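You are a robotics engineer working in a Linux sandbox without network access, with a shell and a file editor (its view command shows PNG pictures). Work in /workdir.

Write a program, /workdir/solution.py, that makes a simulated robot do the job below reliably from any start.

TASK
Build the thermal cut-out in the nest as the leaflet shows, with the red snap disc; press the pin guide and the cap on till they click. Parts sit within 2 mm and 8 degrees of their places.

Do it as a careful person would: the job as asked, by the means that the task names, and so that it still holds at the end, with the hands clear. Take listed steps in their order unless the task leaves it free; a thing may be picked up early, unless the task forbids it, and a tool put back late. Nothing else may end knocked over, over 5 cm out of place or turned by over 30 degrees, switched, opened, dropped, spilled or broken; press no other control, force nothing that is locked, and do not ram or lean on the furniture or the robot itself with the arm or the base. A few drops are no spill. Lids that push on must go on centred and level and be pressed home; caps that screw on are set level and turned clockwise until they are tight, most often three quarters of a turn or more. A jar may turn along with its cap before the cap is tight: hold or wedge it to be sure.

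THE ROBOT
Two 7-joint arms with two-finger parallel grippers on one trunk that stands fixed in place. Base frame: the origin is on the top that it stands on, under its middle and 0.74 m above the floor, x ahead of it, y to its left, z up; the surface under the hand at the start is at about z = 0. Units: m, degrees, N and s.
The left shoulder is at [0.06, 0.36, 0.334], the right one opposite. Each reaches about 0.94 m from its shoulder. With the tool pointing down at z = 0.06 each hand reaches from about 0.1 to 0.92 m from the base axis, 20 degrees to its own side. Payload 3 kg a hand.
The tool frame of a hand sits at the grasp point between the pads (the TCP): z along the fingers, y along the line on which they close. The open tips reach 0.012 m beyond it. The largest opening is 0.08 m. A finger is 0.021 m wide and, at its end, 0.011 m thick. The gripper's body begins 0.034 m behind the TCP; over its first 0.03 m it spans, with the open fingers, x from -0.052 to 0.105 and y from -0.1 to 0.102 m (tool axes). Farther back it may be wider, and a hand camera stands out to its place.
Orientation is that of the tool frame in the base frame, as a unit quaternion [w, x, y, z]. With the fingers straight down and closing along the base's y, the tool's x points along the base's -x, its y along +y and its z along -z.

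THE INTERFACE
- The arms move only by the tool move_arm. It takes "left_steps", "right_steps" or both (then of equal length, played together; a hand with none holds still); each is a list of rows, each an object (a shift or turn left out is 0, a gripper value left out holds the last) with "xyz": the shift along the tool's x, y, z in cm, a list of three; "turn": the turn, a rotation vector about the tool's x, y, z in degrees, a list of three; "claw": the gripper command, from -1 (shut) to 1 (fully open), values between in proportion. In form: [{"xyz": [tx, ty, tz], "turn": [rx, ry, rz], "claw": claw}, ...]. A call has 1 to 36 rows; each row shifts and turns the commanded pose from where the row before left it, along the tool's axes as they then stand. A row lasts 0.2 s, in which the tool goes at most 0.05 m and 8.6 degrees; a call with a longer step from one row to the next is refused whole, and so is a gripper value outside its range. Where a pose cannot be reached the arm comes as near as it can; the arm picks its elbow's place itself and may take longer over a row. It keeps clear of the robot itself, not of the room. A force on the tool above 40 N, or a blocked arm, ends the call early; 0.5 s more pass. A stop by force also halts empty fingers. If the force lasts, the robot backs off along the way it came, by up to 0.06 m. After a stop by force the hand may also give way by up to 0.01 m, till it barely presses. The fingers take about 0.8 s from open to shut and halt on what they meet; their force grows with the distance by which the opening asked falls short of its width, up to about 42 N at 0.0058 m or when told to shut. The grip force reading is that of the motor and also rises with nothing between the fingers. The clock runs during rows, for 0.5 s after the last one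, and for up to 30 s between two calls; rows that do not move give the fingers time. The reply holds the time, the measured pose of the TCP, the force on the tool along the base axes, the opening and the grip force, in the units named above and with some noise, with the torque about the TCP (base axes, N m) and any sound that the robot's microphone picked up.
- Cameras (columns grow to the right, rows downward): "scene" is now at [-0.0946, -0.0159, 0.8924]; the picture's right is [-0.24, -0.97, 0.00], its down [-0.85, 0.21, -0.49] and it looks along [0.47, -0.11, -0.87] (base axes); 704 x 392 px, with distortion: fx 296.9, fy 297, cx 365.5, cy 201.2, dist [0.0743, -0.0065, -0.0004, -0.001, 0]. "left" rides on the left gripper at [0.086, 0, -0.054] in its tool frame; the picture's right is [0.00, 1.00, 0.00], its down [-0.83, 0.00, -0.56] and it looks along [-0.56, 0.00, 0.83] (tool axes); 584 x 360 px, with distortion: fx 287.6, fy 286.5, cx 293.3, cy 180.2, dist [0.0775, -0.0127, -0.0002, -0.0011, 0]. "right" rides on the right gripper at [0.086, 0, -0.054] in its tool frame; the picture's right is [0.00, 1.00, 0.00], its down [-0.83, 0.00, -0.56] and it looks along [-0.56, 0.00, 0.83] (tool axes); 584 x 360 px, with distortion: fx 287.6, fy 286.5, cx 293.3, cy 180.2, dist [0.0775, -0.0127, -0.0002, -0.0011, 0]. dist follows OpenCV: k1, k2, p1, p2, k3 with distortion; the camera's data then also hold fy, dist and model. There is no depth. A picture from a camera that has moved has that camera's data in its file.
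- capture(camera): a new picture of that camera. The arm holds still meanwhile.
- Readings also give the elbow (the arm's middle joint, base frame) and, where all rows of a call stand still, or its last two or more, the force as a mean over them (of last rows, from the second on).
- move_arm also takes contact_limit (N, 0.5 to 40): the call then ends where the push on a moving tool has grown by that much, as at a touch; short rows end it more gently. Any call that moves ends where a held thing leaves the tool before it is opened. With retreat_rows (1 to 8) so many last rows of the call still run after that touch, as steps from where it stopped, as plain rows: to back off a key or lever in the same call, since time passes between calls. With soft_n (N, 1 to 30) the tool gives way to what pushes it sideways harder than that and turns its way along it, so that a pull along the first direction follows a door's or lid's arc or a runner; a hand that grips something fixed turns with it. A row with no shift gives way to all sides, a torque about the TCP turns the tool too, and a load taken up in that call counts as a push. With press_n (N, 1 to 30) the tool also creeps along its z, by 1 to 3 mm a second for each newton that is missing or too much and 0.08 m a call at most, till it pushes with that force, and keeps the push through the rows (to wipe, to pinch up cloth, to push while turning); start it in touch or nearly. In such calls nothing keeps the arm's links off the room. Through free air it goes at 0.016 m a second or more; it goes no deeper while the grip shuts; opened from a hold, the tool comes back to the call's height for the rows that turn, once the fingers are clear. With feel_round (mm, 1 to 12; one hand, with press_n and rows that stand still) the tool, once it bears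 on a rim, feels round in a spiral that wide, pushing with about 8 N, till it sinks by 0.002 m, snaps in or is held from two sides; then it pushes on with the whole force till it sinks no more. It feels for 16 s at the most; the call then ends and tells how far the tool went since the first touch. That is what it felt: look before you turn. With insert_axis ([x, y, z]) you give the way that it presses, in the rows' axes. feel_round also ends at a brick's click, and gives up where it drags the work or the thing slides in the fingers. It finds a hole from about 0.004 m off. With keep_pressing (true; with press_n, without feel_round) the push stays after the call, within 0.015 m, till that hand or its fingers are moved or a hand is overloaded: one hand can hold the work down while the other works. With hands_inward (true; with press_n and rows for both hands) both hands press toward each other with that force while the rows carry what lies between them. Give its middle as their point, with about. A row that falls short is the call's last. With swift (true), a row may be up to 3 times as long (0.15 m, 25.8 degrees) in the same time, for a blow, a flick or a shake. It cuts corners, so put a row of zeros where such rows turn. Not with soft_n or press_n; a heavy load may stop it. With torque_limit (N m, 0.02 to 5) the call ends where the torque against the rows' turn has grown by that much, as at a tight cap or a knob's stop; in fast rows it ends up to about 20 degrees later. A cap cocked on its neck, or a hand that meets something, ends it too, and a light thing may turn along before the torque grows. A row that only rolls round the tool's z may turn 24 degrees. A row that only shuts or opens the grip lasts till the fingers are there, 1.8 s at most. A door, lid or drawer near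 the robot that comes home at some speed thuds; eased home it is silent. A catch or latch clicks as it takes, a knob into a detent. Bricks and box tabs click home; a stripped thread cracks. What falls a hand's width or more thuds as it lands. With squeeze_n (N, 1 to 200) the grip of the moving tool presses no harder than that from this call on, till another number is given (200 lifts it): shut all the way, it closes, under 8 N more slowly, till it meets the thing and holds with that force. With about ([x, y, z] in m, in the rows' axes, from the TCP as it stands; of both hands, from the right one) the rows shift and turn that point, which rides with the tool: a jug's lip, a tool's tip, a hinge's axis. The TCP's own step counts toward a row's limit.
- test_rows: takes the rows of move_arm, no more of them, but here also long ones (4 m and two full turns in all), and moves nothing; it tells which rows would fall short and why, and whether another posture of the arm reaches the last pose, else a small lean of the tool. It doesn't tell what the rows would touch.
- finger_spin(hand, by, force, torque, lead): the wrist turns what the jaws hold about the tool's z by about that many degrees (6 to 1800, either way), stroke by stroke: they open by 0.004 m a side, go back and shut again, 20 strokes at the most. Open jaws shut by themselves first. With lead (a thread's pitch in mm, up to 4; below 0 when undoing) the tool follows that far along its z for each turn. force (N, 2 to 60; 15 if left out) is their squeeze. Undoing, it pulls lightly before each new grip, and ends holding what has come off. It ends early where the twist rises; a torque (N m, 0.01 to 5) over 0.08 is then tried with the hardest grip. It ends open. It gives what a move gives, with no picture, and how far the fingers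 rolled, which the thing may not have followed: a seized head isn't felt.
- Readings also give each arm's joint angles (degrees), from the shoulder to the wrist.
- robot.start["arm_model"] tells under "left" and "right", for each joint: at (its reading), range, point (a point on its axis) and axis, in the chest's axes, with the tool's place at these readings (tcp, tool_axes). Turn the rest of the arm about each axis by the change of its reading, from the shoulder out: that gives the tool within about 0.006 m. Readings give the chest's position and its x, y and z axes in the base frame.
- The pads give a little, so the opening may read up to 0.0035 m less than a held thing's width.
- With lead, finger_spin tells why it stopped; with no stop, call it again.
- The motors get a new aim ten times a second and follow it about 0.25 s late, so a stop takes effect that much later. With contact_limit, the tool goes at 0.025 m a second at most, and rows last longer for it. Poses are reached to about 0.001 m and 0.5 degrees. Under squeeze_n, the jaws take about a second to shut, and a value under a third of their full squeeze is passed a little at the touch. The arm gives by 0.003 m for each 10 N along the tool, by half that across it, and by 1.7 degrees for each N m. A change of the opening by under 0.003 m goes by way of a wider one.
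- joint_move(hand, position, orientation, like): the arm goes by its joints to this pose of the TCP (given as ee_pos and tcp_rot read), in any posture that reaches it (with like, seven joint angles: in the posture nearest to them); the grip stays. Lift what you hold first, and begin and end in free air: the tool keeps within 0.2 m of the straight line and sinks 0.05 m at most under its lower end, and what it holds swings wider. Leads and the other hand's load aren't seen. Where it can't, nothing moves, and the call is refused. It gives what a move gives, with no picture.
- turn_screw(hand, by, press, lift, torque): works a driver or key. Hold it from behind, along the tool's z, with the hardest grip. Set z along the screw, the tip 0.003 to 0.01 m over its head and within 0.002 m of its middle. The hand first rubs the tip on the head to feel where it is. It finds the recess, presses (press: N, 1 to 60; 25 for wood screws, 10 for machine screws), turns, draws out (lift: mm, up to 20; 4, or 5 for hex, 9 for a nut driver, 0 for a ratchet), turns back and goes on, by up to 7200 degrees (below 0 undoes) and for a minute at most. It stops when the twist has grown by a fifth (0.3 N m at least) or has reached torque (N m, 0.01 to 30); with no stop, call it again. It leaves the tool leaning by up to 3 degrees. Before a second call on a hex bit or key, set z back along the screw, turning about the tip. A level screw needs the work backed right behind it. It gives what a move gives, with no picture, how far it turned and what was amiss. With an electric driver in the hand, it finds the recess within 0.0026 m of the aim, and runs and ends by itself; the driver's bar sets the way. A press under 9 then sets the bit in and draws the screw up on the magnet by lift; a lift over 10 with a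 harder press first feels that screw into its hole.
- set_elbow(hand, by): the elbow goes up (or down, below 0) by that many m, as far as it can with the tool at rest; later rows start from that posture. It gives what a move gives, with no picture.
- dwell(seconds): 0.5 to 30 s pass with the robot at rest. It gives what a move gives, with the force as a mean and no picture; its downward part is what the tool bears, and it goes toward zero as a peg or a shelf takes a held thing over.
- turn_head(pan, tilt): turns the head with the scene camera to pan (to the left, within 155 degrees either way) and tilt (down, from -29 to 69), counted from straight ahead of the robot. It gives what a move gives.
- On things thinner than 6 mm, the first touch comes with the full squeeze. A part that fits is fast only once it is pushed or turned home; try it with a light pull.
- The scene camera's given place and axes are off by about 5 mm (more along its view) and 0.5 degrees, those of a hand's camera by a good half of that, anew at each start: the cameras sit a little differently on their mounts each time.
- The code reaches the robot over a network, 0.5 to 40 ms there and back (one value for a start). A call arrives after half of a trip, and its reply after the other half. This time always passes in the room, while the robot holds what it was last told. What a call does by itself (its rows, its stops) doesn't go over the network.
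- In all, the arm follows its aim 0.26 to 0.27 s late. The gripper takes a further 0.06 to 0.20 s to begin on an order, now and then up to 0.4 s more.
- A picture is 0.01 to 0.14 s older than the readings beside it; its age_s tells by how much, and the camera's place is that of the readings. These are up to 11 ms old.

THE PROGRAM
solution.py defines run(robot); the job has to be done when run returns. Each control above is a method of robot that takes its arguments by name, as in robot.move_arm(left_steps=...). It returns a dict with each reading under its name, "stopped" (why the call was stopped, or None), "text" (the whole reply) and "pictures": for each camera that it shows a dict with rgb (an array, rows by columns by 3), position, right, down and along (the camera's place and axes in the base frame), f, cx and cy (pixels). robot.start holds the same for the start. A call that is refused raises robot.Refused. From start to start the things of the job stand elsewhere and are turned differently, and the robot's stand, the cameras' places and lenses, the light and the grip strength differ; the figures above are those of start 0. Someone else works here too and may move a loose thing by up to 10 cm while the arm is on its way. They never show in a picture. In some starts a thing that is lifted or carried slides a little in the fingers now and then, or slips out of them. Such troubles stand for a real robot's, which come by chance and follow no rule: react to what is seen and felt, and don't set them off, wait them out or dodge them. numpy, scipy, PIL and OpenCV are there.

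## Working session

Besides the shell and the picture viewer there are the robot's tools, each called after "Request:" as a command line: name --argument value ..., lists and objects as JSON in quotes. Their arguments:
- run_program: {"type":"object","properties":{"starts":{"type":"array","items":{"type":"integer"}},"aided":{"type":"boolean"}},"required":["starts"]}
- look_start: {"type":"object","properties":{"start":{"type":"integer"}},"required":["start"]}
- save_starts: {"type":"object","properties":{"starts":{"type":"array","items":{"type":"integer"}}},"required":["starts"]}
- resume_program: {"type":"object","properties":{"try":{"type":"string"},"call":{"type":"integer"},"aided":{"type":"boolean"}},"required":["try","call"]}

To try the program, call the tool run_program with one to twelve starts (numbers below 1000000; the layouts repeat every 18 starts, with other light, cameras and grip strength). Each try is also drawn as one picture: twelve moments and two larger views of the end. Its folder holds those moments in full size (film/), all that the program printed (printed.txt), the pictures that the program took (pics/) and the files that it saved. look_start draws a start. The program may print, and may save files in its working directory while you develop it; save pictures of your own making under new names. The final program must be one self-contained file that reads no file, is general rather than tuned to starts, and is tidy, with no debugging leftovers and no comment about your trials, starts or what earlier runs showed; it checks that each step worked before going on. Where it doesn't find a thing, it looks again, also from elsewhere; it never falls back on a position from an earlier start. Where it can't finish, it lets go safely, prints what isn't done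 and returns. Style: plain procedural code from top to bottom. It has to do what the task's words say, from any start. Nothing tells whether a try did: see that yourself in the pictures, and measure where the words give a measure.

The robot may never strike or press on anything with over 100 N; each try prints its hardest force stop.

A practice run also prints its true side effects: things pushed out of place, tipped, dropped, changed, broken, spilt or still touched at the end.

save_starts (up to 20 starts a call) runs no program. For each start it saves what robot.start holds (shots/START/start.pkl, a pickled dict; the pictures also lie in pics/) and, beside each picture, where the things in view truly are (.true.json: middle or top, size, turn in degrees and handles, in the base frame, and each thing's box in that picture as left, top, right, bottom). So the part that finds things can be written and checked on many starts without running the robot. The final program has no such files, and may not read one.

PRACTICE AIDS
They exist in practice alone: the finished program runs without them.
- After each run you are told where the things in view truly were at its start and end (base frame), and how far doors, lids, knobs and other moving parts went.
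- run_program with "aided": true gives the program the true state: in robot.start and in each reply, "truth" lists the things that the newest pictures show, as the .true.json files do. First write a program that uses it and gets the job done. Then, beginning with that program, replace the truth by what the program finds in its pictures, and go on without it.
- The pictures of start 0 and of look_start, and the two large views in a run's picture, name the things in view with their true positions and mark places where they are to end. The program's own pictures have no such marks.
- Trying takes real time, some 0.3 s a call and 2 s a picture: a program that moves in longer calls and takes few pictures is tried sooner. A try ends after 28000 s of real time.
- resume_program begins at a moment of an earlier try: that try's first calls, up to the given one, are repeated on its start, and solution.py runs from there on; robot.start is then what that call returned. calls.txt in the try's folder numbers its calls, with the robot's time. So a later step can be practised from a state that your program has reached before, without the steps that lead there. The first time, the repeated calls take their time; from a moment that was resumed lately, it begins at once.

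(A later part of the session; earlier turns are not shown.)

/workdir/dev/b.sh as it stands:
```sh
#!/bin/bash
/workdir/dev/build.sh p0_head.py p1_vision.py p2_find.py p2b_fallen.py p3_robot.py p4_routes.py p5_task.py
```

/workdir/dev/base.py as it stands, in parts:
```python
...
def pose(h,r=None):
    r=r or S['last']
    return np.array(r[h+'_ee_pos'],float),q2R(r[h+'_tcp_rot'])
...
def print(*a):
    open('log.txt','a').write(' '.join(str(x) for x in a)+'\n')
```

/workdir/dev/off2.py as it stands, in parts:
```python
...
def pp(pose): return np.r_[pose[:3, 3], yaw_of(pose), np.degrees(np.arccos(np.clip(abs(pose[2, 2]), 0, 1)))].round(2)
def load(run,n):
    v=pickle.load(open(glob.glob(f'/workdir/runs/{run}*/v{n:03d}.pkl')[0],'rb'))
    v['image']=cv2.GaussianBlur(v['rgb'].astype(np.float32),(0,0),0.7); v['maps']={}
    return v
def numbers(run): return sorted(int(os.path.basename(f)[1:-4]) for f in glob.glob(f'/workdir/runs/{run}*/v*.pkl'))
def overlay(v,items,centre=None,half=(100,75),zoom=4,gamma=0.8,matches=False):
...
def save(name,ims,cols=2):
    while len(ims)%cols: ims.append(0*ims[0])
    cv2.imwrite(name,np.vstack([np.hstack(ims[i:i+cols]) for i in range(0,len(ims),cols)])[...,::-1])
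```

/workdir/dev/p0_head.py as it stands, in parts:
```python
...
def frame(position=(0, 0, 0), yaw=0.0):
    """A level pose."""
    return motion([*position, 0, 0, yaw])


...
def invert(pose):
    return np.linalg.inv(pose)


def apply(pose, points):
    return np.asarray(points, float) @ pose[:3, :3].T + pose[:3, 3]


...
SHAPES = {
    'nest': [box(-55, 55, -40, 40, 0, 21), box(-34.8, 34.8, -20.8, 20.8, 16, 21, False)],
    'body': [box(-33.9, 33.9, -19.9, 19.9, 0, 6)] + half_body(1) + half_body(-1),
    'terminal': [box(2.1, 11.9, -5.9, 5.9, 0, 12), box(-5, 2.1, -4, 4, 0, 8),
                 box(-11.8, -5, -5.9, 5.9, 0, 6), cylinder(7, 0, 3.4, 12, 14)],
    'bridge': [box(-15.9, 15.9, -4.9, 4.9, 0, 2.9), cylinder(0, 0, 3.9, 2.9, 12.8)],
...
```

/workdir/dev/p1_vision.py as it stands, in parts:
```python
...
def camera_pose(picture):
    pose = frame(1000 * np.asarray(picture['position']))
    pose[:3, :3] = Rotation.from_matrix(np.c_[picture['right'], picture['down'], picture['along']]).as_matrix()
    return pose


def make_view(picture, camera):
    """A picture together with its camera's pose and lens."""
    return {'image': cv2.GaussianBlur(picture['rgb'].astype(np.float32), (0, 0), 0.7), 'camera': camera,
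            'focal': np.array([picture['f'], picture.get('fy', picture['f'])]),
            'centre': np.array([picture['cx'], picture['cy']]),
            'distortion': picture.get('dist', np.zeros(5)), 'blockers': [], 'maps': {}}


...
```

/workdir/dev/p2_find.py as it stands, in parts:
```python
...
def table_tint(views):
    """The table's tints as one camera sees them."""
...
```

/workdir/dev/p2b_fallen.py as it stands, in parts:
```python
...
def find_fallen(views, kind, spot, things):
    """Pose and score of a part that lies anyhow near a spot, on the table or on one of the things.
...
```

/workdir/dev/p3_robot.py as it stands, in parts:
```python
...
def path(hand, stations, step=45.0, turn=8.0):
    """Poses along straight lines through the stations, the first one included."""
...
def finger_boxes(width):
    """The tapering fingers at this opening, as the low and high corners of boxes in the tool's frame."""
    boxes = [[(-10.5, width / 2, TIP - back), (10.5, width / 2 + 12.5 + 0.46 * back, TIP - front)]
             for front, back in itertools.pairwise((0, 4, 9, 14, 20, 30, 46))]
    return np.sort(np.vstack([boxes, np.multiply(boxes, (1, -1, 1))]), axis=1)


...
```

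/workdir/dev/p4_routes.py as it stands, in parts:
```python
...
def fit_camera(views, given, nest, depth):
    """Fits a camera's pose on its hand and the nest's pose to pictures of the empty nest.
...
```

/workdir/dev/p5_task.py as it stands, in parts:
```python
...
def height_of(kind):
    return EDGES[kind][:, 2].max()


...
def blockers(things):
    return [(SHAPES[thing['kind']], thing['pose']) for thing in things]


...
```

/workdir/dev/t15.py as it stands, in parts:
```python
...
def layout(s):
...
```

View /workdir/runs/050_start301/film.png

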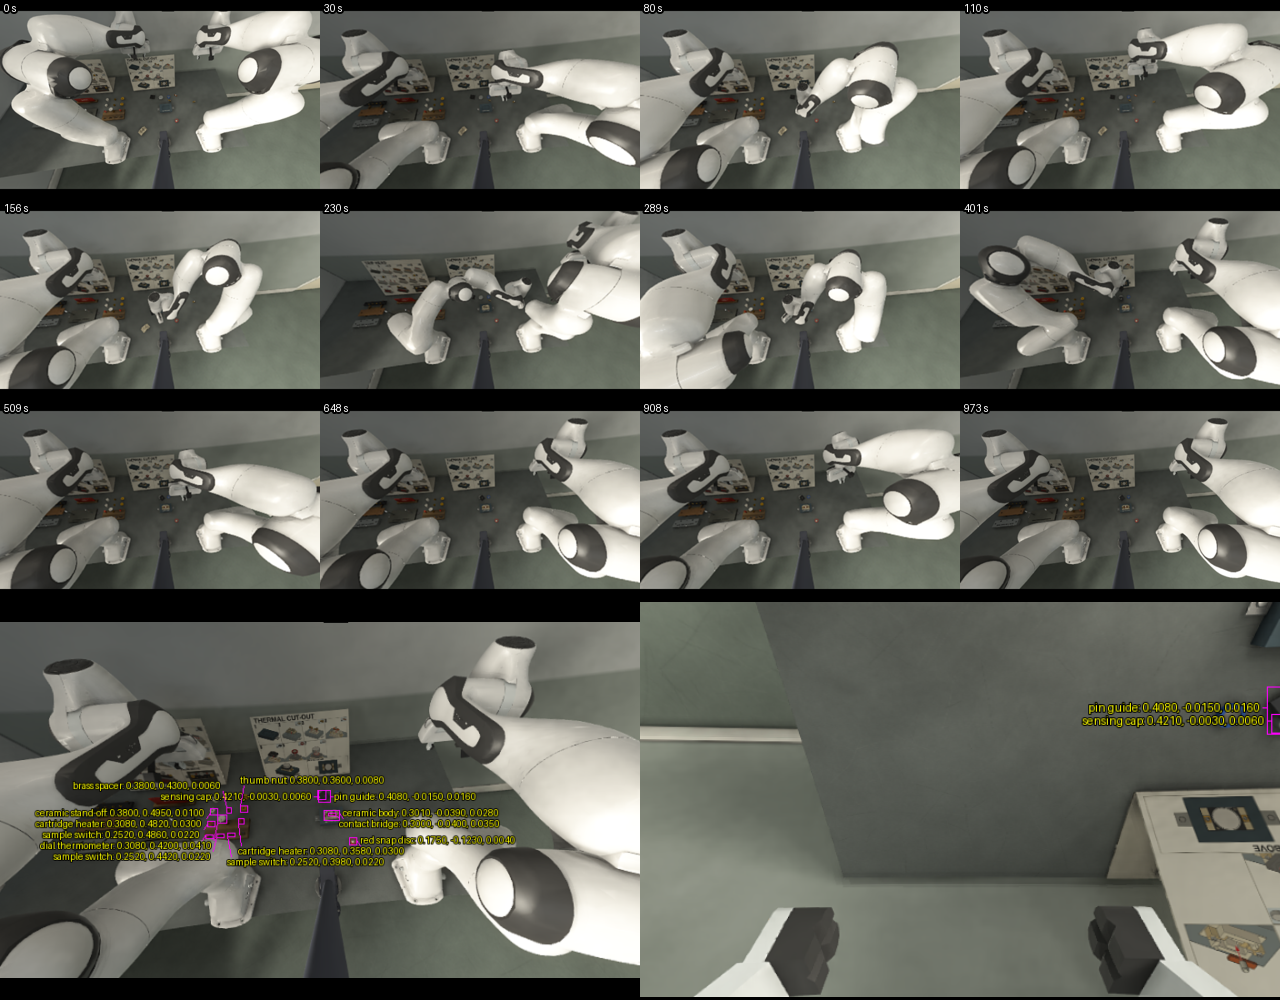

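```bash
cd /workdir; cp solution.py dev/final_050.py; ls runs/050_start301 runs/050_start301/pics | head -220 | tr '\n' ' '; grep -n capture runs/050_start301/calls.txt | tail -70 | cut -c1-120 | tr '\n' ';'
```

```text
runs/050_start301: calls.txt film film.png pics printed.txt solution.py  runs/050_start301/pics: 000_left.json 000_left.png 000_right.json 000_right.png 000_scene.json 000_scene.png 009_left.json 009_left.png 014_left.json 014_left.png 022_right.json 022_right.png 026_right.json 026_right.png 035_left.json 035_left.png 039_left.json 039_left.png 044_left.json 044_left.png 048_left.json 048_left.png 059_right.json 059_right.png 063_right.json 063_right.png 068_right.json 068_right.png 072_right.json 072_right.png 082_left.json 082_left.png 087_left.json 087_left.png 095_right.json 095_right.png 099_right.json 099_right.png 110_right.json 110_right.png 115_right.json 115_right.png 130_right.json 130_right.png 135_right.json 135_right.png 139_right.json 139_right.png 143_right.json 143_right.png 151_right.json 151_right.png 157_right.json 157_right.png 168_right.json 168_right.png 176_right.json 176_right.png 186_left.json 186_left.png 192_left.json 192_left.png 206_left.json 206_left.png 218_left.json 218_left.png 228_right.json 228_right.png 233_right.json 233_right.png 252_right.json 252_right.png 258_right.json 258_right.png 271_right.json 271_right.png 280_right.json 280_right.png 287_right.json 287_right.png 292_right.json 292_right.png 305_right.json 305_right.png 320_right.json 320_right.png 329_left.json 329_left.png 335_left.json 335_left.png 350_left.json 350_left.png 355_left.json 355_left.png 359_left.json 359_left.png 363_left.json 363_left.png 387_right.json 387_right.png 391_right.json 391_right.png 395_right.json 395_right.png 399_right.json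 399_right.png 408_left.json 408_left.png 412_left.json 412_left.png 419_right.json 419_right.png 423_right.json 423_right.png 431_left.json 431_left.png 435_left.json 435_left.png 439_left.json 439_left.png 446_right.json 446_right.png 450_right.json 450_right.png 455_right.json 455_right.png 462_left.json 462_left.png 467_left.json 467_left.png 471_left.json 471_left.png 478_right.json 478_right.png 482_right.json 482_right.png 486_right.json 486_right.png 492_right.json 492_right.png 496_right.json 496_right.png 500_right.json 500_right.png 504_right.json 504_right.png 513_left.json 513_left.png 517_left.json 517_left.png 524_right.json 524_right.png 528_right.json 528_right.png 535_left.json 535_left.png 540_left.json 540_left.png 544_left.json 544_left.png 551_right.json 551_right.png 555_right.json 555_right.png 559_right.json 559_right.png 567_left.json 567_left.png 571_left.json 571_left.png 575_left.json 575_left.png 582_right.json 582_right.png 586_right.json 586_right.png 590_right.json 590_right.png 596_right.json 596_right.png 600_right.json 600_right.png 604_right.json 604_right.png 608_right.json 608_right.png 616_left.json 616_left.png 620_left.json 620_left.png 628_right.json 628_right.png 632_right.json 632_right.png 639_left.json 639_left.png 643_left.json 643_left.png 647_left.json 647_left.png 654_right.json 654_right.png 658_right.json 658_right.png 663_right.json 663_right.png 670_left.json 670_left.png 674_left.json 674_left.png 678_left.json 297:297 375.7 s capture;302:302 379.6 s capture;317:317 398.2 s capture;321:321 402.0 s capture;325:325 405.7 s capture;329:329 409.4 s capture;351:351 458.0 s capture;355:355 461.7 s capture;359:359 465.4 s capture;363:363 469.1 s capture;371:371 487.5 s capture;375:375 490.0 s capture;382:382 497.2 s capture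;386:386 499.7 s capture;393:393 515.2 s capture;397:397 519.1 s capture;401:401 524.0 s capture;408:408 530.5 s capture;412:412 533.7 s capture;416:416 537.8 s capture;423:423 562.0 s capture;427:427 567.1 s capture;431:431 569.4 s capture;438:438 577.3 s capture;442:442 582.4 s capture;446:446 584.7 s capture;451:451 623.2 s capture;455:455 626.9 s capture;459:459 630.5 s capture;463:463 634.4 s capture;471:471 651.7 s capture;475:475 654.9 s capture;482:482 661.8 s capture;486:486 664.2 s capture;493:493 679.1 s capture;497:497 682.4 s capture;501:501 686.5 s capture;508:508 693.2 s capture;512:512 696.5 s capture;516:516 700.6 s capture;523:523 723.7 s capture;527:527 728.8 s capture;531:531 731.2 s capture;538:538 739.1 s capture;542:542 744.2 s capture;546:546 746.5 s capture;551:551 783.9 s capture;555:555 787.6 s capture;559:559 791.3 s capture;563:563 795.0 s capture;571:571 812.0 s capture;575:575 814.4 s capture;582:582 821.3 s capture;586:586 823.8 s capture;593:593 839.8 s capture;597:597 842.9 s capture;601:601 846.9 s capture;608:608 854.2 s capture;612:612 858.0 s capture;616:616 862.1 s capture;623:623 888.2 s capture;627:627 893.3 s capture;631:631 895.6 s capture;638:638 903.8 s capture;642:642 908.9 s capture;646:646 912.0 s capture;651:651 948.7 s capture;655:655 952.4 s capture;659:659 956.1 s capture;663:663 959.8 s capture;
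```

```bash
cd /workdir; python3 - <<'EOF'
from PIL import Image
d='runs/050_start301/pics/'
names=['335_left','350_left','355_left','359_left','363_left','387_right','391_right','395_right','399_right']
im=Image.new('RGB',(584*3,360*3))
for i,n in enumerate(names):
    im.paste(Image.open(d+n+'.png'),(584*(i%3),360*(i//3)))
im.save('m1.png')
EOF
sed -n 296,366p runs/050_start301/calls.txt | cut -c1-100 | tr '\n' ';'; cat runs/050_start301/pics/350_left.json; cat dev/bd.sh; cat dev/drop_dev.py
```

```text
296 375.7 s dwell;297 375.7 s capture;298 376.0 s test_rows;299 377.1 s move_arm;300 378.5 s move_arm;301 379.5 s dwell;302 379.6 s capture;303 380.5 s move_arm;304 381.5 s move_arm;305 382.4 s move_arm;306 383.4 s move_arm;307 385.0 s move_arm;308 385.9 s move_arm;309 386.9 s move_arm;310 388.3 s move_arm;311 388.3 s test_rows;312 392.4 s move_arm;313 394.4 s move_arm;314 394.4 s test_rows;315 397.2 s move_arm;316 398.2 s dwell;317 398.2 s capture;318 398.3 s test_rows;319 401.0 s move_arm;320 402.0 s dwell;321 402.0 s capture;322 402.1 s test_rows;323 404.7 s move_arm;324 405.7 s dwell;325 405.7 s capture;326 405.8 s test_rows;327 408.3 s move_arm;328 409.4 s dwell;329 409.4 s capture;330 429.4 s test_rows;331 432.0 s move_arm;332 432.1 s test_rows;333 432.1 s test_rows;334 433.7 s move_arm;335 433.8 s test_rows;336 438.9 s move_arm;337 440.3 s move_arm;338 441.3 s move_arm;339 442.2 s move_arm;340 445.8 s move_arm;341 447.0 s move_arm;342 447.9 s move_arm;343 448.9 s move_arm;344 450.6 s move_arm;345 452.4 s move_arm;346 453.6 s move_arm;347 455.1 s move_arm;348 455.2 s test_rows;349 457.0 s move_arm;350 458.0 s dwell;351 458.0 s capture;352 458.1 s test_rows;353 460.6 s move_arm;354 461.7 s dwell;355 461.7 s capture;356 461.8 s test_rows;357 464.3 s move_arm;358 465.4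 s dwell;359 465.4 s capture;360 465.5 s test_rows;361 468.0 s move_arm;362 469.1 s dwell;363 469.1 s capture;364 478.1 s test_rows;365 480.9 s move_arm;366 482.7 s joint_move;{"position": [0.4617, -0.0068, 0.2097], "right": [-0.4924, -0.8704, 0.0054], "down": [-0.718, 0.4097, 0.5627], "along": [-0.492, 0.2733, -0.8267], "f": 287.6, "cx": 293.3, "cy": 180.2, "fy": 286.5, "dist": [0.0775, -0.0127, -0.0002, -0.0011, 0], "model": "radial", "age_s": 0.019}#!/bin/bash
cd /workdir/dev; ./b.sh; cat drop_dev.py >> ../solution.py; python3 -m py_compile ../solution.py


_put_in, _done = put_in, set()
DROP_KINDS = ('body', 'terminal', 'bridge', 'guide', 'disc', 'cap')


def put_in():
    h = world['holding']; kind, hand = h['kind'], h['hand']
    key = len(world['built'])
    if key in _done or kind not in DROP_KINDS:
        return _put_in()
    _done.add(key)
    rng = np.random.default_rng(int(abs(h['origin'][0, 3]) * 100))
    nest = world['built'][0]['pose']
    toward = apply(invert(nest), h['origin'][:3, 3])[:2]
    edge = toward / max(abs(toward[0]) / 55, abs(toward[1]) / 40)
    spot = apply(nest, (*(edge + edge / np.linalg.norm(edge) * rng.uniform(-16, 8)), 0))
    top = max(apply(t['pose'], EDGES[t['kind']][:, :3])[:, 2].max() for t in world['built'])
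    tool = frame(spot, yaw_of(h['origin'])) @ h['grip']
    if travel(hand, at_height(tool, max(top, 24) + 34)) and still_held():
        set_fingers(hand, h['width'] + 14); raise_by(hand, 20); set_fingers(hand, 0)
        note('DROPPED', kind, spot)
        still_held()
    return False


_find_fallen = find_fallen


def find_fallen(views, kind, spot, things):
    pose, score = _find_fallen(views, kind, spot, things)
    pickle.dump((kind, spot, things, DEV['calls'], pose, score), open('f%03d.pkl' % DEV['calls'], 'wb'))
    ts = [t for t in DEV.get('truth', []) if NAMES.get(t['name']) == kind]
    note('   RECOVER truth', [(t['centre'], t['yaw'], t['tilt']) for t in ts])
    return pose, score
```

View /workdir/m1.png

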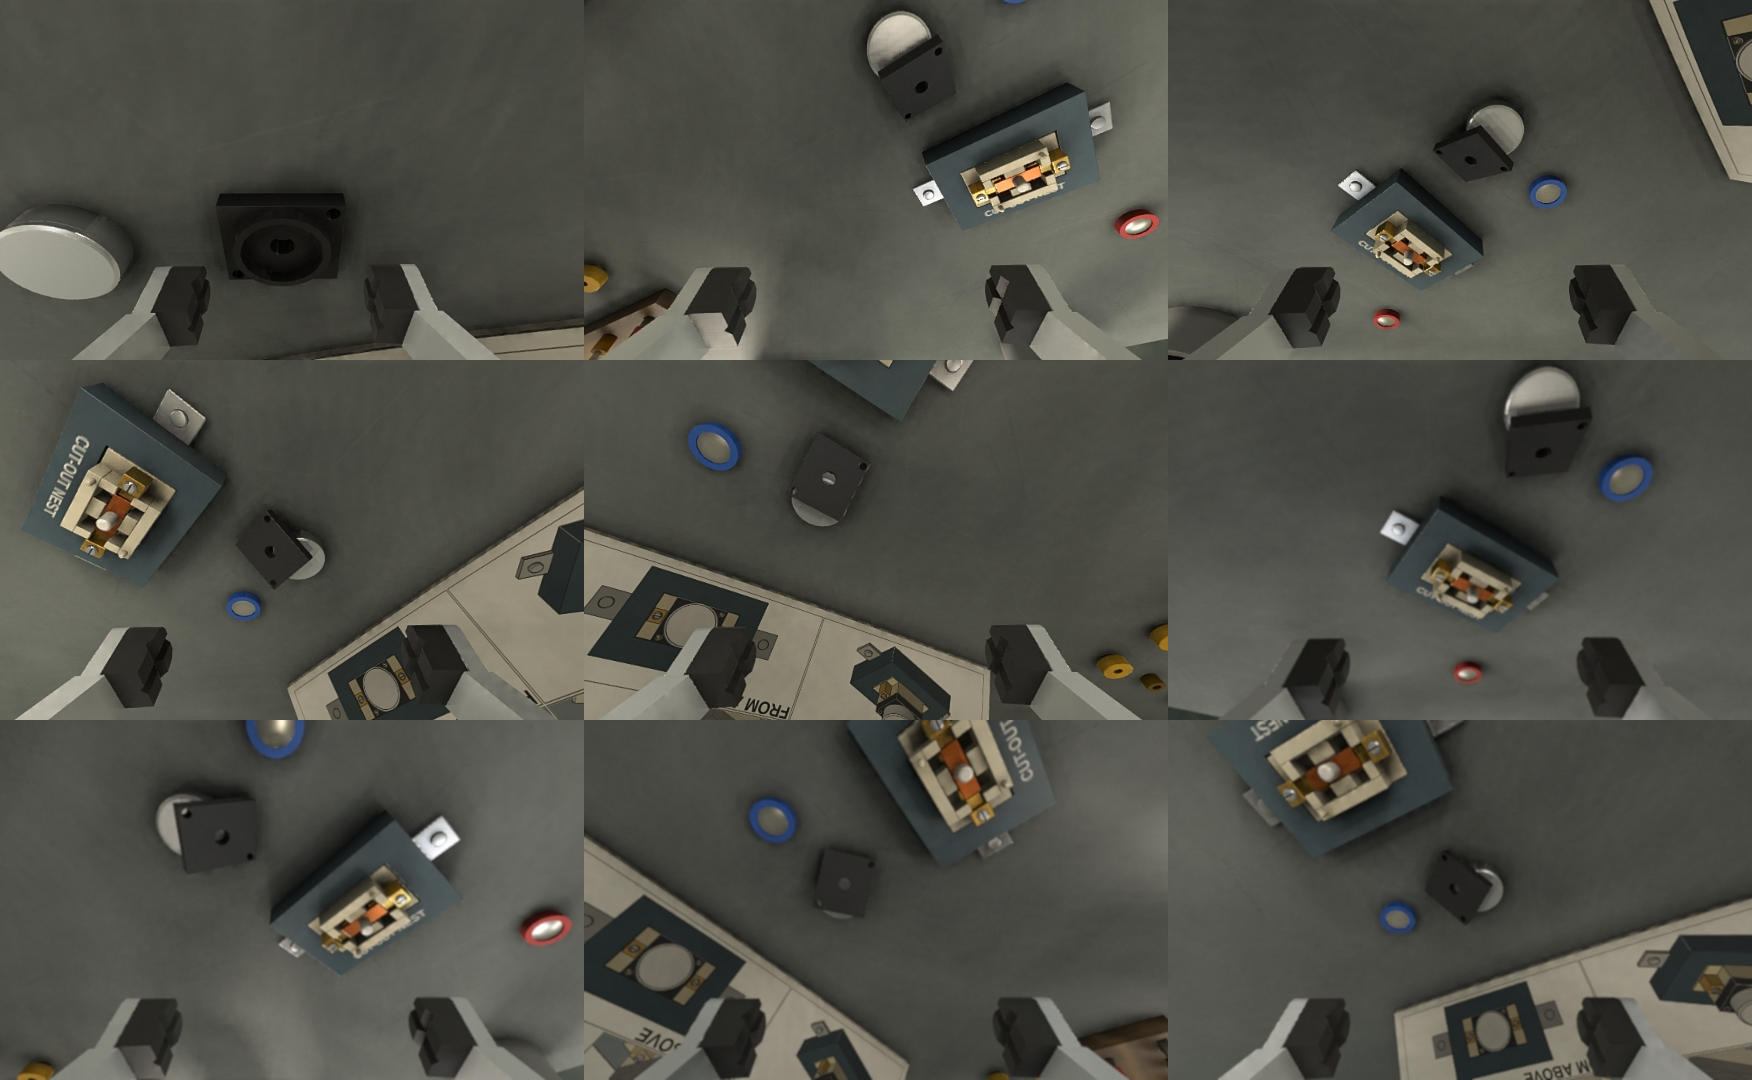

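```bash
cd /workdir; cat dev/flip_dev.py; cat dev/off2.py; cat dev/t35.py; ls runs | tail -40 | tr '\n' ' '; nproc
```

```text
FAKE = {'downs': 0, 'on': False}
_dome, _fit_part, _set_down, _find_fallen = dome_evidence, fit_part, set_down, find_fallen
def dome_evidence(view, pose):
    return _dome(view, pose) * (-1 if FAKE['on'] else 1)
def fit_part(kind):
    if kind == 'disc':
        FAKE['on'] = True
        mislay('left', next(t for t in world['loose'] if t['kind'] == 'disc'))
    return _fit_part(kind)
def set_down(place):
    kind = world['holding']['kind']
    done = _set_down(place)
    if kind == 'disc':
        FAKE['downs'] += 1
        FAKE['on'] = FAKE['downs'] < 2
    return done
def find_fallen(views, kind, spot, things):
    pose, score = _find_fallen(views, kind, spot, things)
    note('   RECOVER truth', [(t['centre'], t['yaw'], t['tilt']) for t in DEV.get('truth', []) if NAMES.get(t['name']) == kind], FAKE)
    return pose, score
import pickle,glob,json,sys,time,os
for f in ('p0_head','p1_vision','p2_find','p2b_fallen','p3_robot','p4_routes','p5_task'):
    exec(compile(open(f'/workdir/dev/{f}.py').read(),f,'exec'))
np.set_printoptions(precision=2,suppress=True,linewidth=170)
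def note(*a): pass
def pp(pose): return np.r_[pose[:3, 3], yaw_of(pose), np.degrees(np.arccos(np.clip(abs(pose[2, 2]), 0, 1)))].round(2)
def load(run,n):
    v=pickle.load(open(glob.glob(f'/workdir/runs/{run}*/v{n:03d}.pkl')[0],'rb'))
    v['image']=cv2.GaussianBlur(v['rgb'].astype(np.float32),(0,0),0.7); v['maps']={}
    return v
def numbers(run): return sorted(int(os.path.basename(f)[1:-4]) for f in glob.glob(f'/workdir/runs/{run}*/v*.pkl'))
def overlay(v,items,centre=None,half=(100,75),zoom=4,gamma=0.8,matches=False):
    c=project(v,(items[0][1][:3,3] if centre is None else np.array(centre,float))[None])[0]
    x0,y0=int(c[0]-half[0]),int(c[1]-half[1])
    M=np.array([[zoom,0,-x0*zoom+(zoom-1)/2],[0,zoom,-y0*zoom+(zoom-1)/2]],float)
    im=cv2.warpAffine((255*(v['rgb']/255.)**gamma).astype(np.uint8),M,(2*half[0]*zoom,2*half[1]*zoom),flags=cv2.INTER_CUBIC)
    keep=v['blockers']
    for i,(k,p) in enumerate(items):
        v['blockers']=[(SHAPES[a],b) for j,(a,b) in enumerate(items) if j!=i]
        _,px,_=visible_edges(v,k,p)
        for q in px: cv2.circle(im,tuple(np.rint((M@[*q,1])*16).astype(int)),16,[(255,0,0),(0,255,0),(0,128,255),(255,0,255)][i%4],-1,cv2.LINE_AA,4)
    v['blockers']=keep
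    return im
def save(name,ims,cols=2):
    while len(ims)%cols: ims.append(0*ims[0])
    cv2.imwrite(name,np.vstack([np.hstack(ims[i:i+cols]) for i in range(0,len(ims),cols)])[...,::-1])
import sys,time; sys.path.insert(0,'dev')
import off2
from t15 import *
for n in range(18):
  loose,nest,leaf=layout(n)
  built=[{'kind':'nest','pose':nest}]
  world.update(loose=loose,built=built,leaflet=leaf,clutter=np.zeros((0,2)),failed=[],sighted=HANDS)
  out=[]
  for kind in ORDER:
    ths=[t for t in world['loose'] if t['kind']==kind]
    res=[(grip_options(t,t['pose']),t) for t in ths]
    res.sort(key=lambda r:r[0][0]['cost'] if r[0] else 99)
    O,t=res[0]
    t0=time.time(); S=side_grips(t,range(0,360,15))
    out.append('%s %s/%s(%.0fs)'%(kind[:4],'%.1f'%O[0]['cost'] if O else '--','%.1f'%S[0]['cost'] if S else '--',time.time()-t0))
    world['loose']=without(world['loose'],t); built.append({'kind':kind,'pose':carrier_of(kind)['pose']@free_seats(kind)[0]})
  print(n,' | '.join(out),flush=True)
042_start188 043_start8 044_start8 045_start168 045_start170 045_start174 045_start175 045_start176 045_start177 045_start178 045_start179 045_start180 045_start181 046_start181 047_start181 048_start181 049_start181 049_start188 049_start189 049_start190 049_start191 049_start192 049_start193 049_start194 049_start195 049_start196 049_start197 049_start199 050_start300 050_start301 050_start302 050_start303 050_start304 050_start305 050_start306 050_start307 050_start308 050_start309 050_start310 050_start311 2
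```

```bash
cd /workdir; ls runs/*/f[0-9]*.pkl | wc -l; grep -h "RECOVER" runs/0[2-4]*/log.txt | grep -v "RECOVER truth" | awk '{print $5}' | sort | uniq -c; grep -c "LOST" runs/0[3-4]*/log.txt | awk -F: '{s+=$2;n++} END{print s,n}'; grep "RECOVER" runs/0[3-4]*/log.txt | grep -E "RECOVER (guide|cap|body)" | cut -c1-190 | sed 's/runs\///;s/log.txt//' | head -70; cat dev/t15.py | head -40
```

```text
20
     11 body
      8 bridge
      8 cap
     23 disc
      9 guide
     26 terminal
30 101
030_start39/:[376 460s 379w] RECOVER guide [270.16  16.11] 4 [293.5   56.53  39.65  84.91  16.84] [ 0.12 -0.26  0.96] 0.63
030_start39/:[800 1053s 929w] RECOVER cap [299.99  59.6 ] 4 [299.73  59.72  43.   -36.83   2.8 ] [0.04 0.03 1.  ] 0.72
030_start39/:[901 1224s 1095w] RECOVER cap [299.99  59.6 ] 4 [299.57  59.54  42.51  -3.82   1.43] [-0.02 -0.01  1.  ] 0.76
031_start114/:[124 175s 253w] RECOVER body [236.03 111.92] 4 [236.71 101.79   0.34 134.63   0.54] [0.01 0.   1.  ] 0.70
033_start120/:[196 246s 316w] RECOVER body [237.03 170.32] 4 [ 254.94  173.92    0.23 -121.96    0.54] [0.   0.01 1.  ] 0.27
034_start126/:[346 441s 980w] RECOVER guide [ 414.67 -315.2 ] 4 [ 353.02 -231.28    3.99  -72.08    8.33] [0.14 0.05 0.99] 0.31
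034_start126/:[363 478s 1022w] RECOVER guide [ 379.96 -263.33] 4 [ 349.91 -225.6     0.65  109.53    1.28] [ 0.02 -0.01  1.  ] 0.56
034_start137/:[492 612s 1059w] RECOVER cap [250.01 109.82] 4 [250.06 111.59  45.48 -82.89   9.73] [ 0.16 -0.06  0.99] 0.55
035_start142/:[141 164s 244w] RECOVER body [341.47  20.29] 4 [350.93  25.87   0.67  47.92   1.33] [0.01 0.02 1.  ] 0.62
035_start148/:[418 319s 416w] RECOVER body [182.06 260.81] 1 False False 0
035_start148/:[516 484s 587w] RECOVER body [182.06 260.81] 2 [183.48 261.57   2.16 -24.74   5.75] [-0.01  0.1   0.99] 0.39
041_start165/:[173 237s 318w] RECOVER body [344.9  116.34] 4 [326.86  97.52  21.6  132.46   1.07] [-0.02  0.    1.  ] 0.47
042_start180/:[125 181s 362w] RECOVER body [284.13  23.82] 4 [285.52 -31.73   2.42  70.93   3.59] [-0.06  0.03  1.  ] 0.61
045_start170/:[283 203s 298w] RECOVER body [232.74  76.49] 4 [249.48 116.58   0.76 121.12   1.17] [-0.02 -0.01  1.  ] 0.69
045_start180/:[337 396s 343w] RECOVER guide [ 403.81 -299.51] 4 [ 362.33 -242.68    0.1   -76.69    0.19] [ 0. -0.  1.] 0.66
045_start180/:[485 564s 447w] RECOVER cap [427.62  -2.86] 4 [414.12  -1.12   0.61  12.26   1.7 ] [-0.03  0.    1.  ] 0.55
049_start181/:[640 694s 569w] RECOVER cap [249.4   10.49] 4 [250.87  13.24  46.07 -35.56   9.08] [ 0.13 -0.09  0.99] 0.55
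049_start194/:[423 482s 473w] RECOVER guide [136.37  61.58] 4 [129.25  61.91   0.37  17.68   0.82] [-0.01 -0.01  1.  ] 0.57
049_start194/:[468 538s 503w] RECOVER guide [142.2   61.64] 4 [132.74  66.69   0.27  13.57   0.53] [ 0.01 -0.01  1.  ] 0.59
049_start199/:[364 437s 446w] RECOVER guide [341.45 150.28] 4 [341.76 149.82   0.15  30.     0.33] [ 0.   -0.01  1.  ] 0.66
import sys; sys.path.insert(0,'dev')
from off2 import *
N={'ceramic body': 'body', 'terminal block': 'terminal', 'contact bridge': 'bridge', 'red snap disc': 'disc', 'blue snap disc': 'spare disc', 'pin guide': 'guide', 'sensing cap': 'cap'}
def layout(s):
    seen={}; leaf=[]
    for f in glob.glob(f'/workdir/runs/00[67]_start{s+18}/sv_*.pkl'):
        for t in pickle.load(open(f,'rb')).get('truth',[]):
            if t['name'] in N: seen[(N[t['name']],tuple(t['centre'][:2]))]=t['yaw']
            if t['name']=='leaflet': leaf.append(t)
    loose=[{'kind':k[0],'pose':frame((k[1][0]*1000,k[1][1]*1000,0),y)} for k,y in seen.items()]
    blue=[t for t in loose if t['kind']=='spare disc'][0]['pose']
    l=min(leaf,key=lambda t:t['centre'][1])
    return loose,frame((blue[0,3]-120,blue[1,3]+40,0),90),frame(np.r_[l['centre'][:2],0]*1000,l['yaw']+90)@frame((-96.5,0,0))
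if __name__=='__main__':
  for s in map(int,sys.argv[1:]):
    loose,nest,leaf=layout(s)
    world.update(loose=loose,built=[{'kind':'nest','pose':nest}],leaflet=leaf,clutter=np.zeros((0,2)),failed=[])
    out=[]; t0=time.time()
    for kind in ORDER:
        ts=[t for t in world['loose'] if t['kind']==kind]; t=ts[0]
        o=grip_options(t,t['pose'])
        if o and o[0]['cost']<4: out.append('%s %s %.1f'%(kind[:4],o[0]['hand'][0],o[0]['cost']))
        else:
            sg=side_grips(t); fp=free_places(t)
            out.append('[%s direct %s side %s places %d]'%(kind,[(x['hand'][0],round(float(x['cost']),1)) for x in o[:2]],[(x['hand'][0],round(float(x['cost']),1),*pp(t['pose']@x['grip'])[3:].round().tolist()) for x in sg[:3]],len(fp)))
        world['loose']=without(world['loose'],t); world['built'].append({'kind':kind,'pose':carrier_of(kind)['pose']@free_seats(kind)[0]})
    print(s,' | '.join(out),'%.0fs'%(time.time()-t0))
```

```bash
cd /workdir; cat > dev/t36.py <<'EOF'
"""Offline cases for find_fallen: from logs (dev runs) and from the pictures of 050_start301."""
import sys,re; sys.path.insert(0,'/workdir/dev')
import off2
from off2 import *
from PIL import Image
def cases():
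    out=[]
    for f in sorted(glob.glob('/workdir/runs/0[2-9]*/log.txt')):
        run=f.split('/')[-2]
        for l in open(f):
            m=re.match(r'\[(\d+) .*?\] RECOVER (\w+) \[(.*?)\] (\d) ',l)
            if not m or int(m[4])<2 or int(run[:3])<30: continue
            ns=[n for n in numbers(run) if n<=int(m[1])][-int(m[4]):]
            out.append((run,ns,m[2],np.array(m[3].split(),float),l.strip()))
    return out
def views_of(run,ns,kind):
    vs=[load(run,n) for n in ns]
    tr=[t for v in vs for t in (v.get('truth') or [])]
    N={'ceramic body': 'body', 'terminal block': 'terminal', 'contact bridge': 'bridge', 'red snap disc': 'disc', 'blue snap disc': 'spare disc', 'pin guide': 'guide', 'sensing cap': 'cap'}
    H={'body': 11.5, 'terminal': 7.25, 'bridge': 7, 'guide': 6.25, 'disc': 4, 'spare disc':4,'cap': 6}
    seen={(N[t['name']],tuple(np.round(t['centre'],3))):t for t in tr if t['name'] in N}
    things=[{'kind':k,'pose':frame(np.array(c)*1000-(0,0,H[k]),t['yaw'])} for (k,c),t in seen.items() if k!=kind]
    from t15 import layout
    things.append({'kind':'nest','pose':layout(int(run.split('start')[1])%18)[1]})
    for v in vs: v['blockers']=blockers(things)
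    return vs,things,[(t['centre'],t['yaw'],t.get('tilt')) for (k,c),t in seen.items() if k==kind]
MOUNT=frame((86,0,-54)); MOUNT[:3,:3]=Rotation.from_matrix(np.c_[[0,1,0],[-0.83,0,-0.56],[-0.56,0,0.83]]).as_matrix()
def raw(run,name):
    d=json.load(open(f'/workdir/runs/{run}/pics/{name}.json')); d['rgb']=np.array(Image.open(f'/workdir/runs/{run}/pics/{name}.png').convert('RGB'))
    v=make_view(d,camera_pose(d)); v.update(rgb=d['rgb'],tool=v['camera']@invert(MOUNT),fingers=finger_boxes(80)); return v
def case301(hand,names):
    run='050_start301'
    cal=[raw(run,f'{n:03d}_{hand}') for n in ((35,39,44,48) if hand=='left' else (59,63,68,72))]
    mount,nest,score=max([fit_camera(cal,MOUNT,frame((300,-40,0),90),d) for d in (-6,0,6)],key=lambda f:f[2])
    tab=table_tint([raw(run,f'{n:03d}_{hand}') for n in ((9,14) if hand=='left' else (22,26))])
    vs=[raw(run,f'{n:03d}_{hand}') for n in names]
    things=[{'kind':'nest','pose':nest},{'kind':'body','pose':nest@frame((0,0,16))},{'kind':'cap','pose':frame((419,-4,0))},{'kind':'spare disc','pose':frame((420,-80,0))}]
    for v in vs: v.update(camera=v['tool']@mount,table=tab,blockers=blockers(things))
    return vs,things
if __name__=='__main__':
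    off2.TIPS_OVER=tuple(SHAPES)
    ims=[]
    for hand,names in (('left',(350,355,359,363)),('right',(387,391,395,399)),('right',(492,496,500,504)),('right',(596,600,604,608))):
        vs,things=case301(hand,names)
        t0=time.time(); pose,score=find_fallen(vs,'guide',np.array([368,19.]),things)
        print(hand,pp(pose),pose[:3,2],apply(pose,(0,0,6.25)),round(score,2),'%.0fs'%(time.time()-t0),flush=True)
        ims+=[overlay(v,[('guide',pose)],half=(60,50),zoom=3,gamma=0.6) for v in vs]
    save('m1.png',ims,4)
EOF
python3 dev/t36.py
```

```text
left [395.03  -6.79  19.66  -0.91  28.18] [ 0.47  0.05 -0.88] [397.97  -6.47  14.15] 0.62 11s
right [ 405.07  -16.28   21.58 -140.49   34.79] [ 0.44  0.36 -0.82] [407.81 -14.01  16.45] 0.52 9s
right [404.62 -16.27  21.32  39.04  33.69] [ 0.43  0.35 -0.83] [407.28 -14.06  16.12] 0.54 10s
right [ 404.38  -16.43   22.   -142.23   31.17] [ 0.41  0.32 -0.86] [406.95 -14.46  16.65] 0.42 11s
```

View /workdir/m1.png

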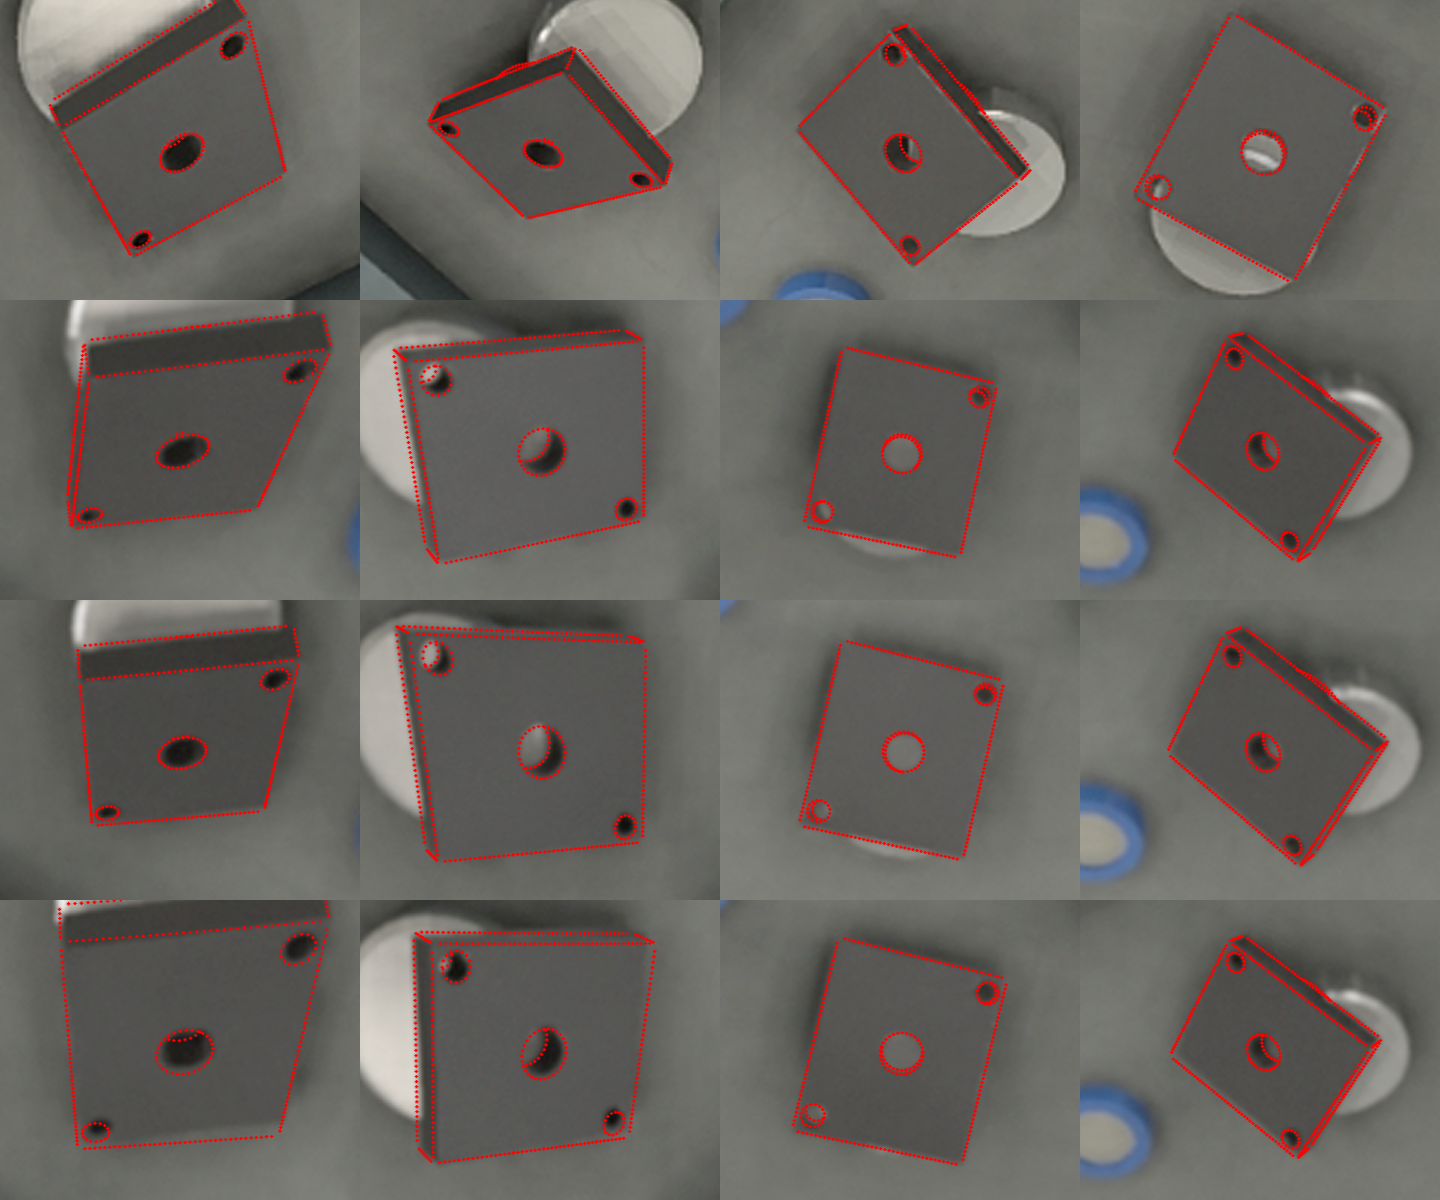

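```bash
cd /workdir; cat > dev/t37.py <<'EOF'
import sys; sys.path.insert(0,'/workdir/dev')
from t36 import *
kinds=sys.argv[1].split(',')
old=off2.TIPS_OVER
for run,ns,kind,spot,line in cases():
    if kind not in kinds: continue
    vs,things,truth=views_of(run,ns,kind)
    out=[]
    for tips in (old,tuple(SHAPES),tuple(SHAPES)):
        off2.TIPS_OVER=tips
        pose,score=find_fallen(vs,kind,spot,things)
        out.append('%s up %.2f s %.2f'%(apply(pose,(0,0,height_of(kind)/2)).round(),pose[2,2],score))
    print(run,ns[0],kind,truth,' | '.join(out),flush=True)
EOF
(timeout 570 python3 dev/t37.py guide > o1.txt 2>&1 &) ; timeout 570 python3 dev/t37.py body,cap > o2.txt 2>&1; cat o1.txt o2.txt
```

```text
030_start39 364 guide [([0.292, 0.056, 0.046], -93.0, 18)] [292.  56.  46.] up 0.95 s 0.64 | [292.  56.  46.] up 0.95 s 0.64 | [292.  56.  46.] up 0.96 s 0.64
034_start126 334 guide [([0.35, -0.226, 0.006], 109.0, 0)] [ 351. -230.    9.] up 1.00 s 0.33 | [ 353. -230.    7.] up 1.00 s 0.33 | [ 354. -230.   11.] up 0.98 s 0.30
034_start126 351 guide [([0.35, -0.226, 0.006], 109.0, 0)] [ 350. -226.    7.] up 1.00 s 0.55 | [ 350. -226.    6.] up 1.00 s 0.60 | [ 350. -226.    7.] up 1.00 s 0.59
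045_start180 325 guide [([0.362, -0.243, 0.006], 102.0, 0)] [ 362. -242.    6.] up 1.00 s 0.66 | [ 362. -242.    7.] up 1.00 s 0.64 | [ 362. -243.    6.] up 1.00 s 0.67
049_start194 411 guide [([0.129, 0.062, 0.006], -162.0, 0)] [129.  62.   6.] up 1.00 s 0.54 | [129.  62.   7.] up 1.00 s 0.56 | [129.  62.   7.] up 1.00 s 0.59
049_start194 456 guide [([0.133, 0.066, 0.006], -167.0, 0)] [133.  67.   7.] up 1.00 s 0.61 | [133.  67.   6.] up 1.00 s 0.64 | [133.  66.   6.] up 1.00 s 0.64
049_start199 352 guide [([0.342, 0.15, 0.006], 29.0, 0)] [342. 150.   7.] up 1.00 s 0.67 | [342. 150.   6.] up 1.00 s 0.67 | [341. 150.   7.] up 1.00 s 0.66
030_start39 788 cap [([0.3, 0.06, 0.05], 37.0, 0)] [299.  60.  50.] up 1.00 s 0.55 | [300.  60.  50.] up 1.00 s 0.57 | [300.  60.  50.] up 1.00 s 0.58
030_start39 889 cap [([0.3, 0.06, 0.05], 37.0, 0)] [300.  60.  49.] up 1.00 s 0.57 | [300.  60.  50.] up 1.00 s 0.59 | [300.  59.  50.] up 1.00 s 0.54
031_start114 112 body [([0.237, 0.102, 0.012], -45.0, 0)] [237. 102.  11.] up 1.00 s 0.67 | [237. 102.  11.] up 1.00 s 0.62 | [236. 102.  11.] up 1.00 s 0.65
033_start120 184 body [([0.254, 0.174, 0.012], 58.0, 0)] [255. 174.  11.] up 1.00 s 0.24 | [249. 165.  11.] up 1.00 s 0.15 | [255. 174.  11.] up 1.00 s 0.25
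034_start137 480 cap [([0.25, 0.113, 0.052], 79.0, 7)] [250. 112.  51.] up 0.99 s 0.54 | [251. 113.  51.] up 0.99 s 0.54 | [251. 113.  51.] up 0.99 s 0.58
035_start142 129 body [([0.351, 0.026, 0.012], -132.0, 0)] [351.  26.  11.] up 1.00 s 0.61 | [351.  26.  11.] up 1.00 s 0.56 | [351.  26.  11.] up 1.00 s 0.59
035_start148 509 body [([0.182, 0.261, 0.012], -23.0, 0)] [183. 260.  13.] up 0.99 s 0.39 | [183. 260.  12.] up 1.00 s 0.37 | [184. 261.  13.] up 1.00 s 0.37
041_start165 161 body [([0.327, 0.098, 0.033], -48.0, 0)] [327.  98.  32.] up 1.00 s 0.47 | [327.  98.  32.] up 1.00 s 0.43 | [327.  98.  32.] up 1.00 s 0.48
042_start180 113 body [([0.286, -0.031, 0.013], -108.0, 3)] [286. -31.  13.] up 1.00 s 0.62 | [286. -31.  13.] up 1.00 s 0.63 | [286. -31.  12.] up 1.00 s 0.66
045_start170 271 body [([0.249, 0.117, 0.012], -59.0, 0)] [249. 117.  11.] up 1.00 s 0.69 | [249. 117.  11.] up 1.00 s 0.64 | [249. 117.  12.] up 1.00 s 0.60
045_start180 473 cap [([0.415, -0.001, 0.006], 168.0, 0)] [414.  -1.   7.] up 1.00 s 0.54 | [414.  -1.   7.] up 1.00 s 0.55 | [414.  -1.   7.] up 1.00 s 0.53
049_start181 628 cap [([0.251, 0.014, 0.052], -78.0, 8)] [251.  14.  53.] up 0.99 s 0.55 | [250.  14.  51.] up -0.99 s 0.68 | [251.  14.  51.] up -0.99 s 0.74
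```

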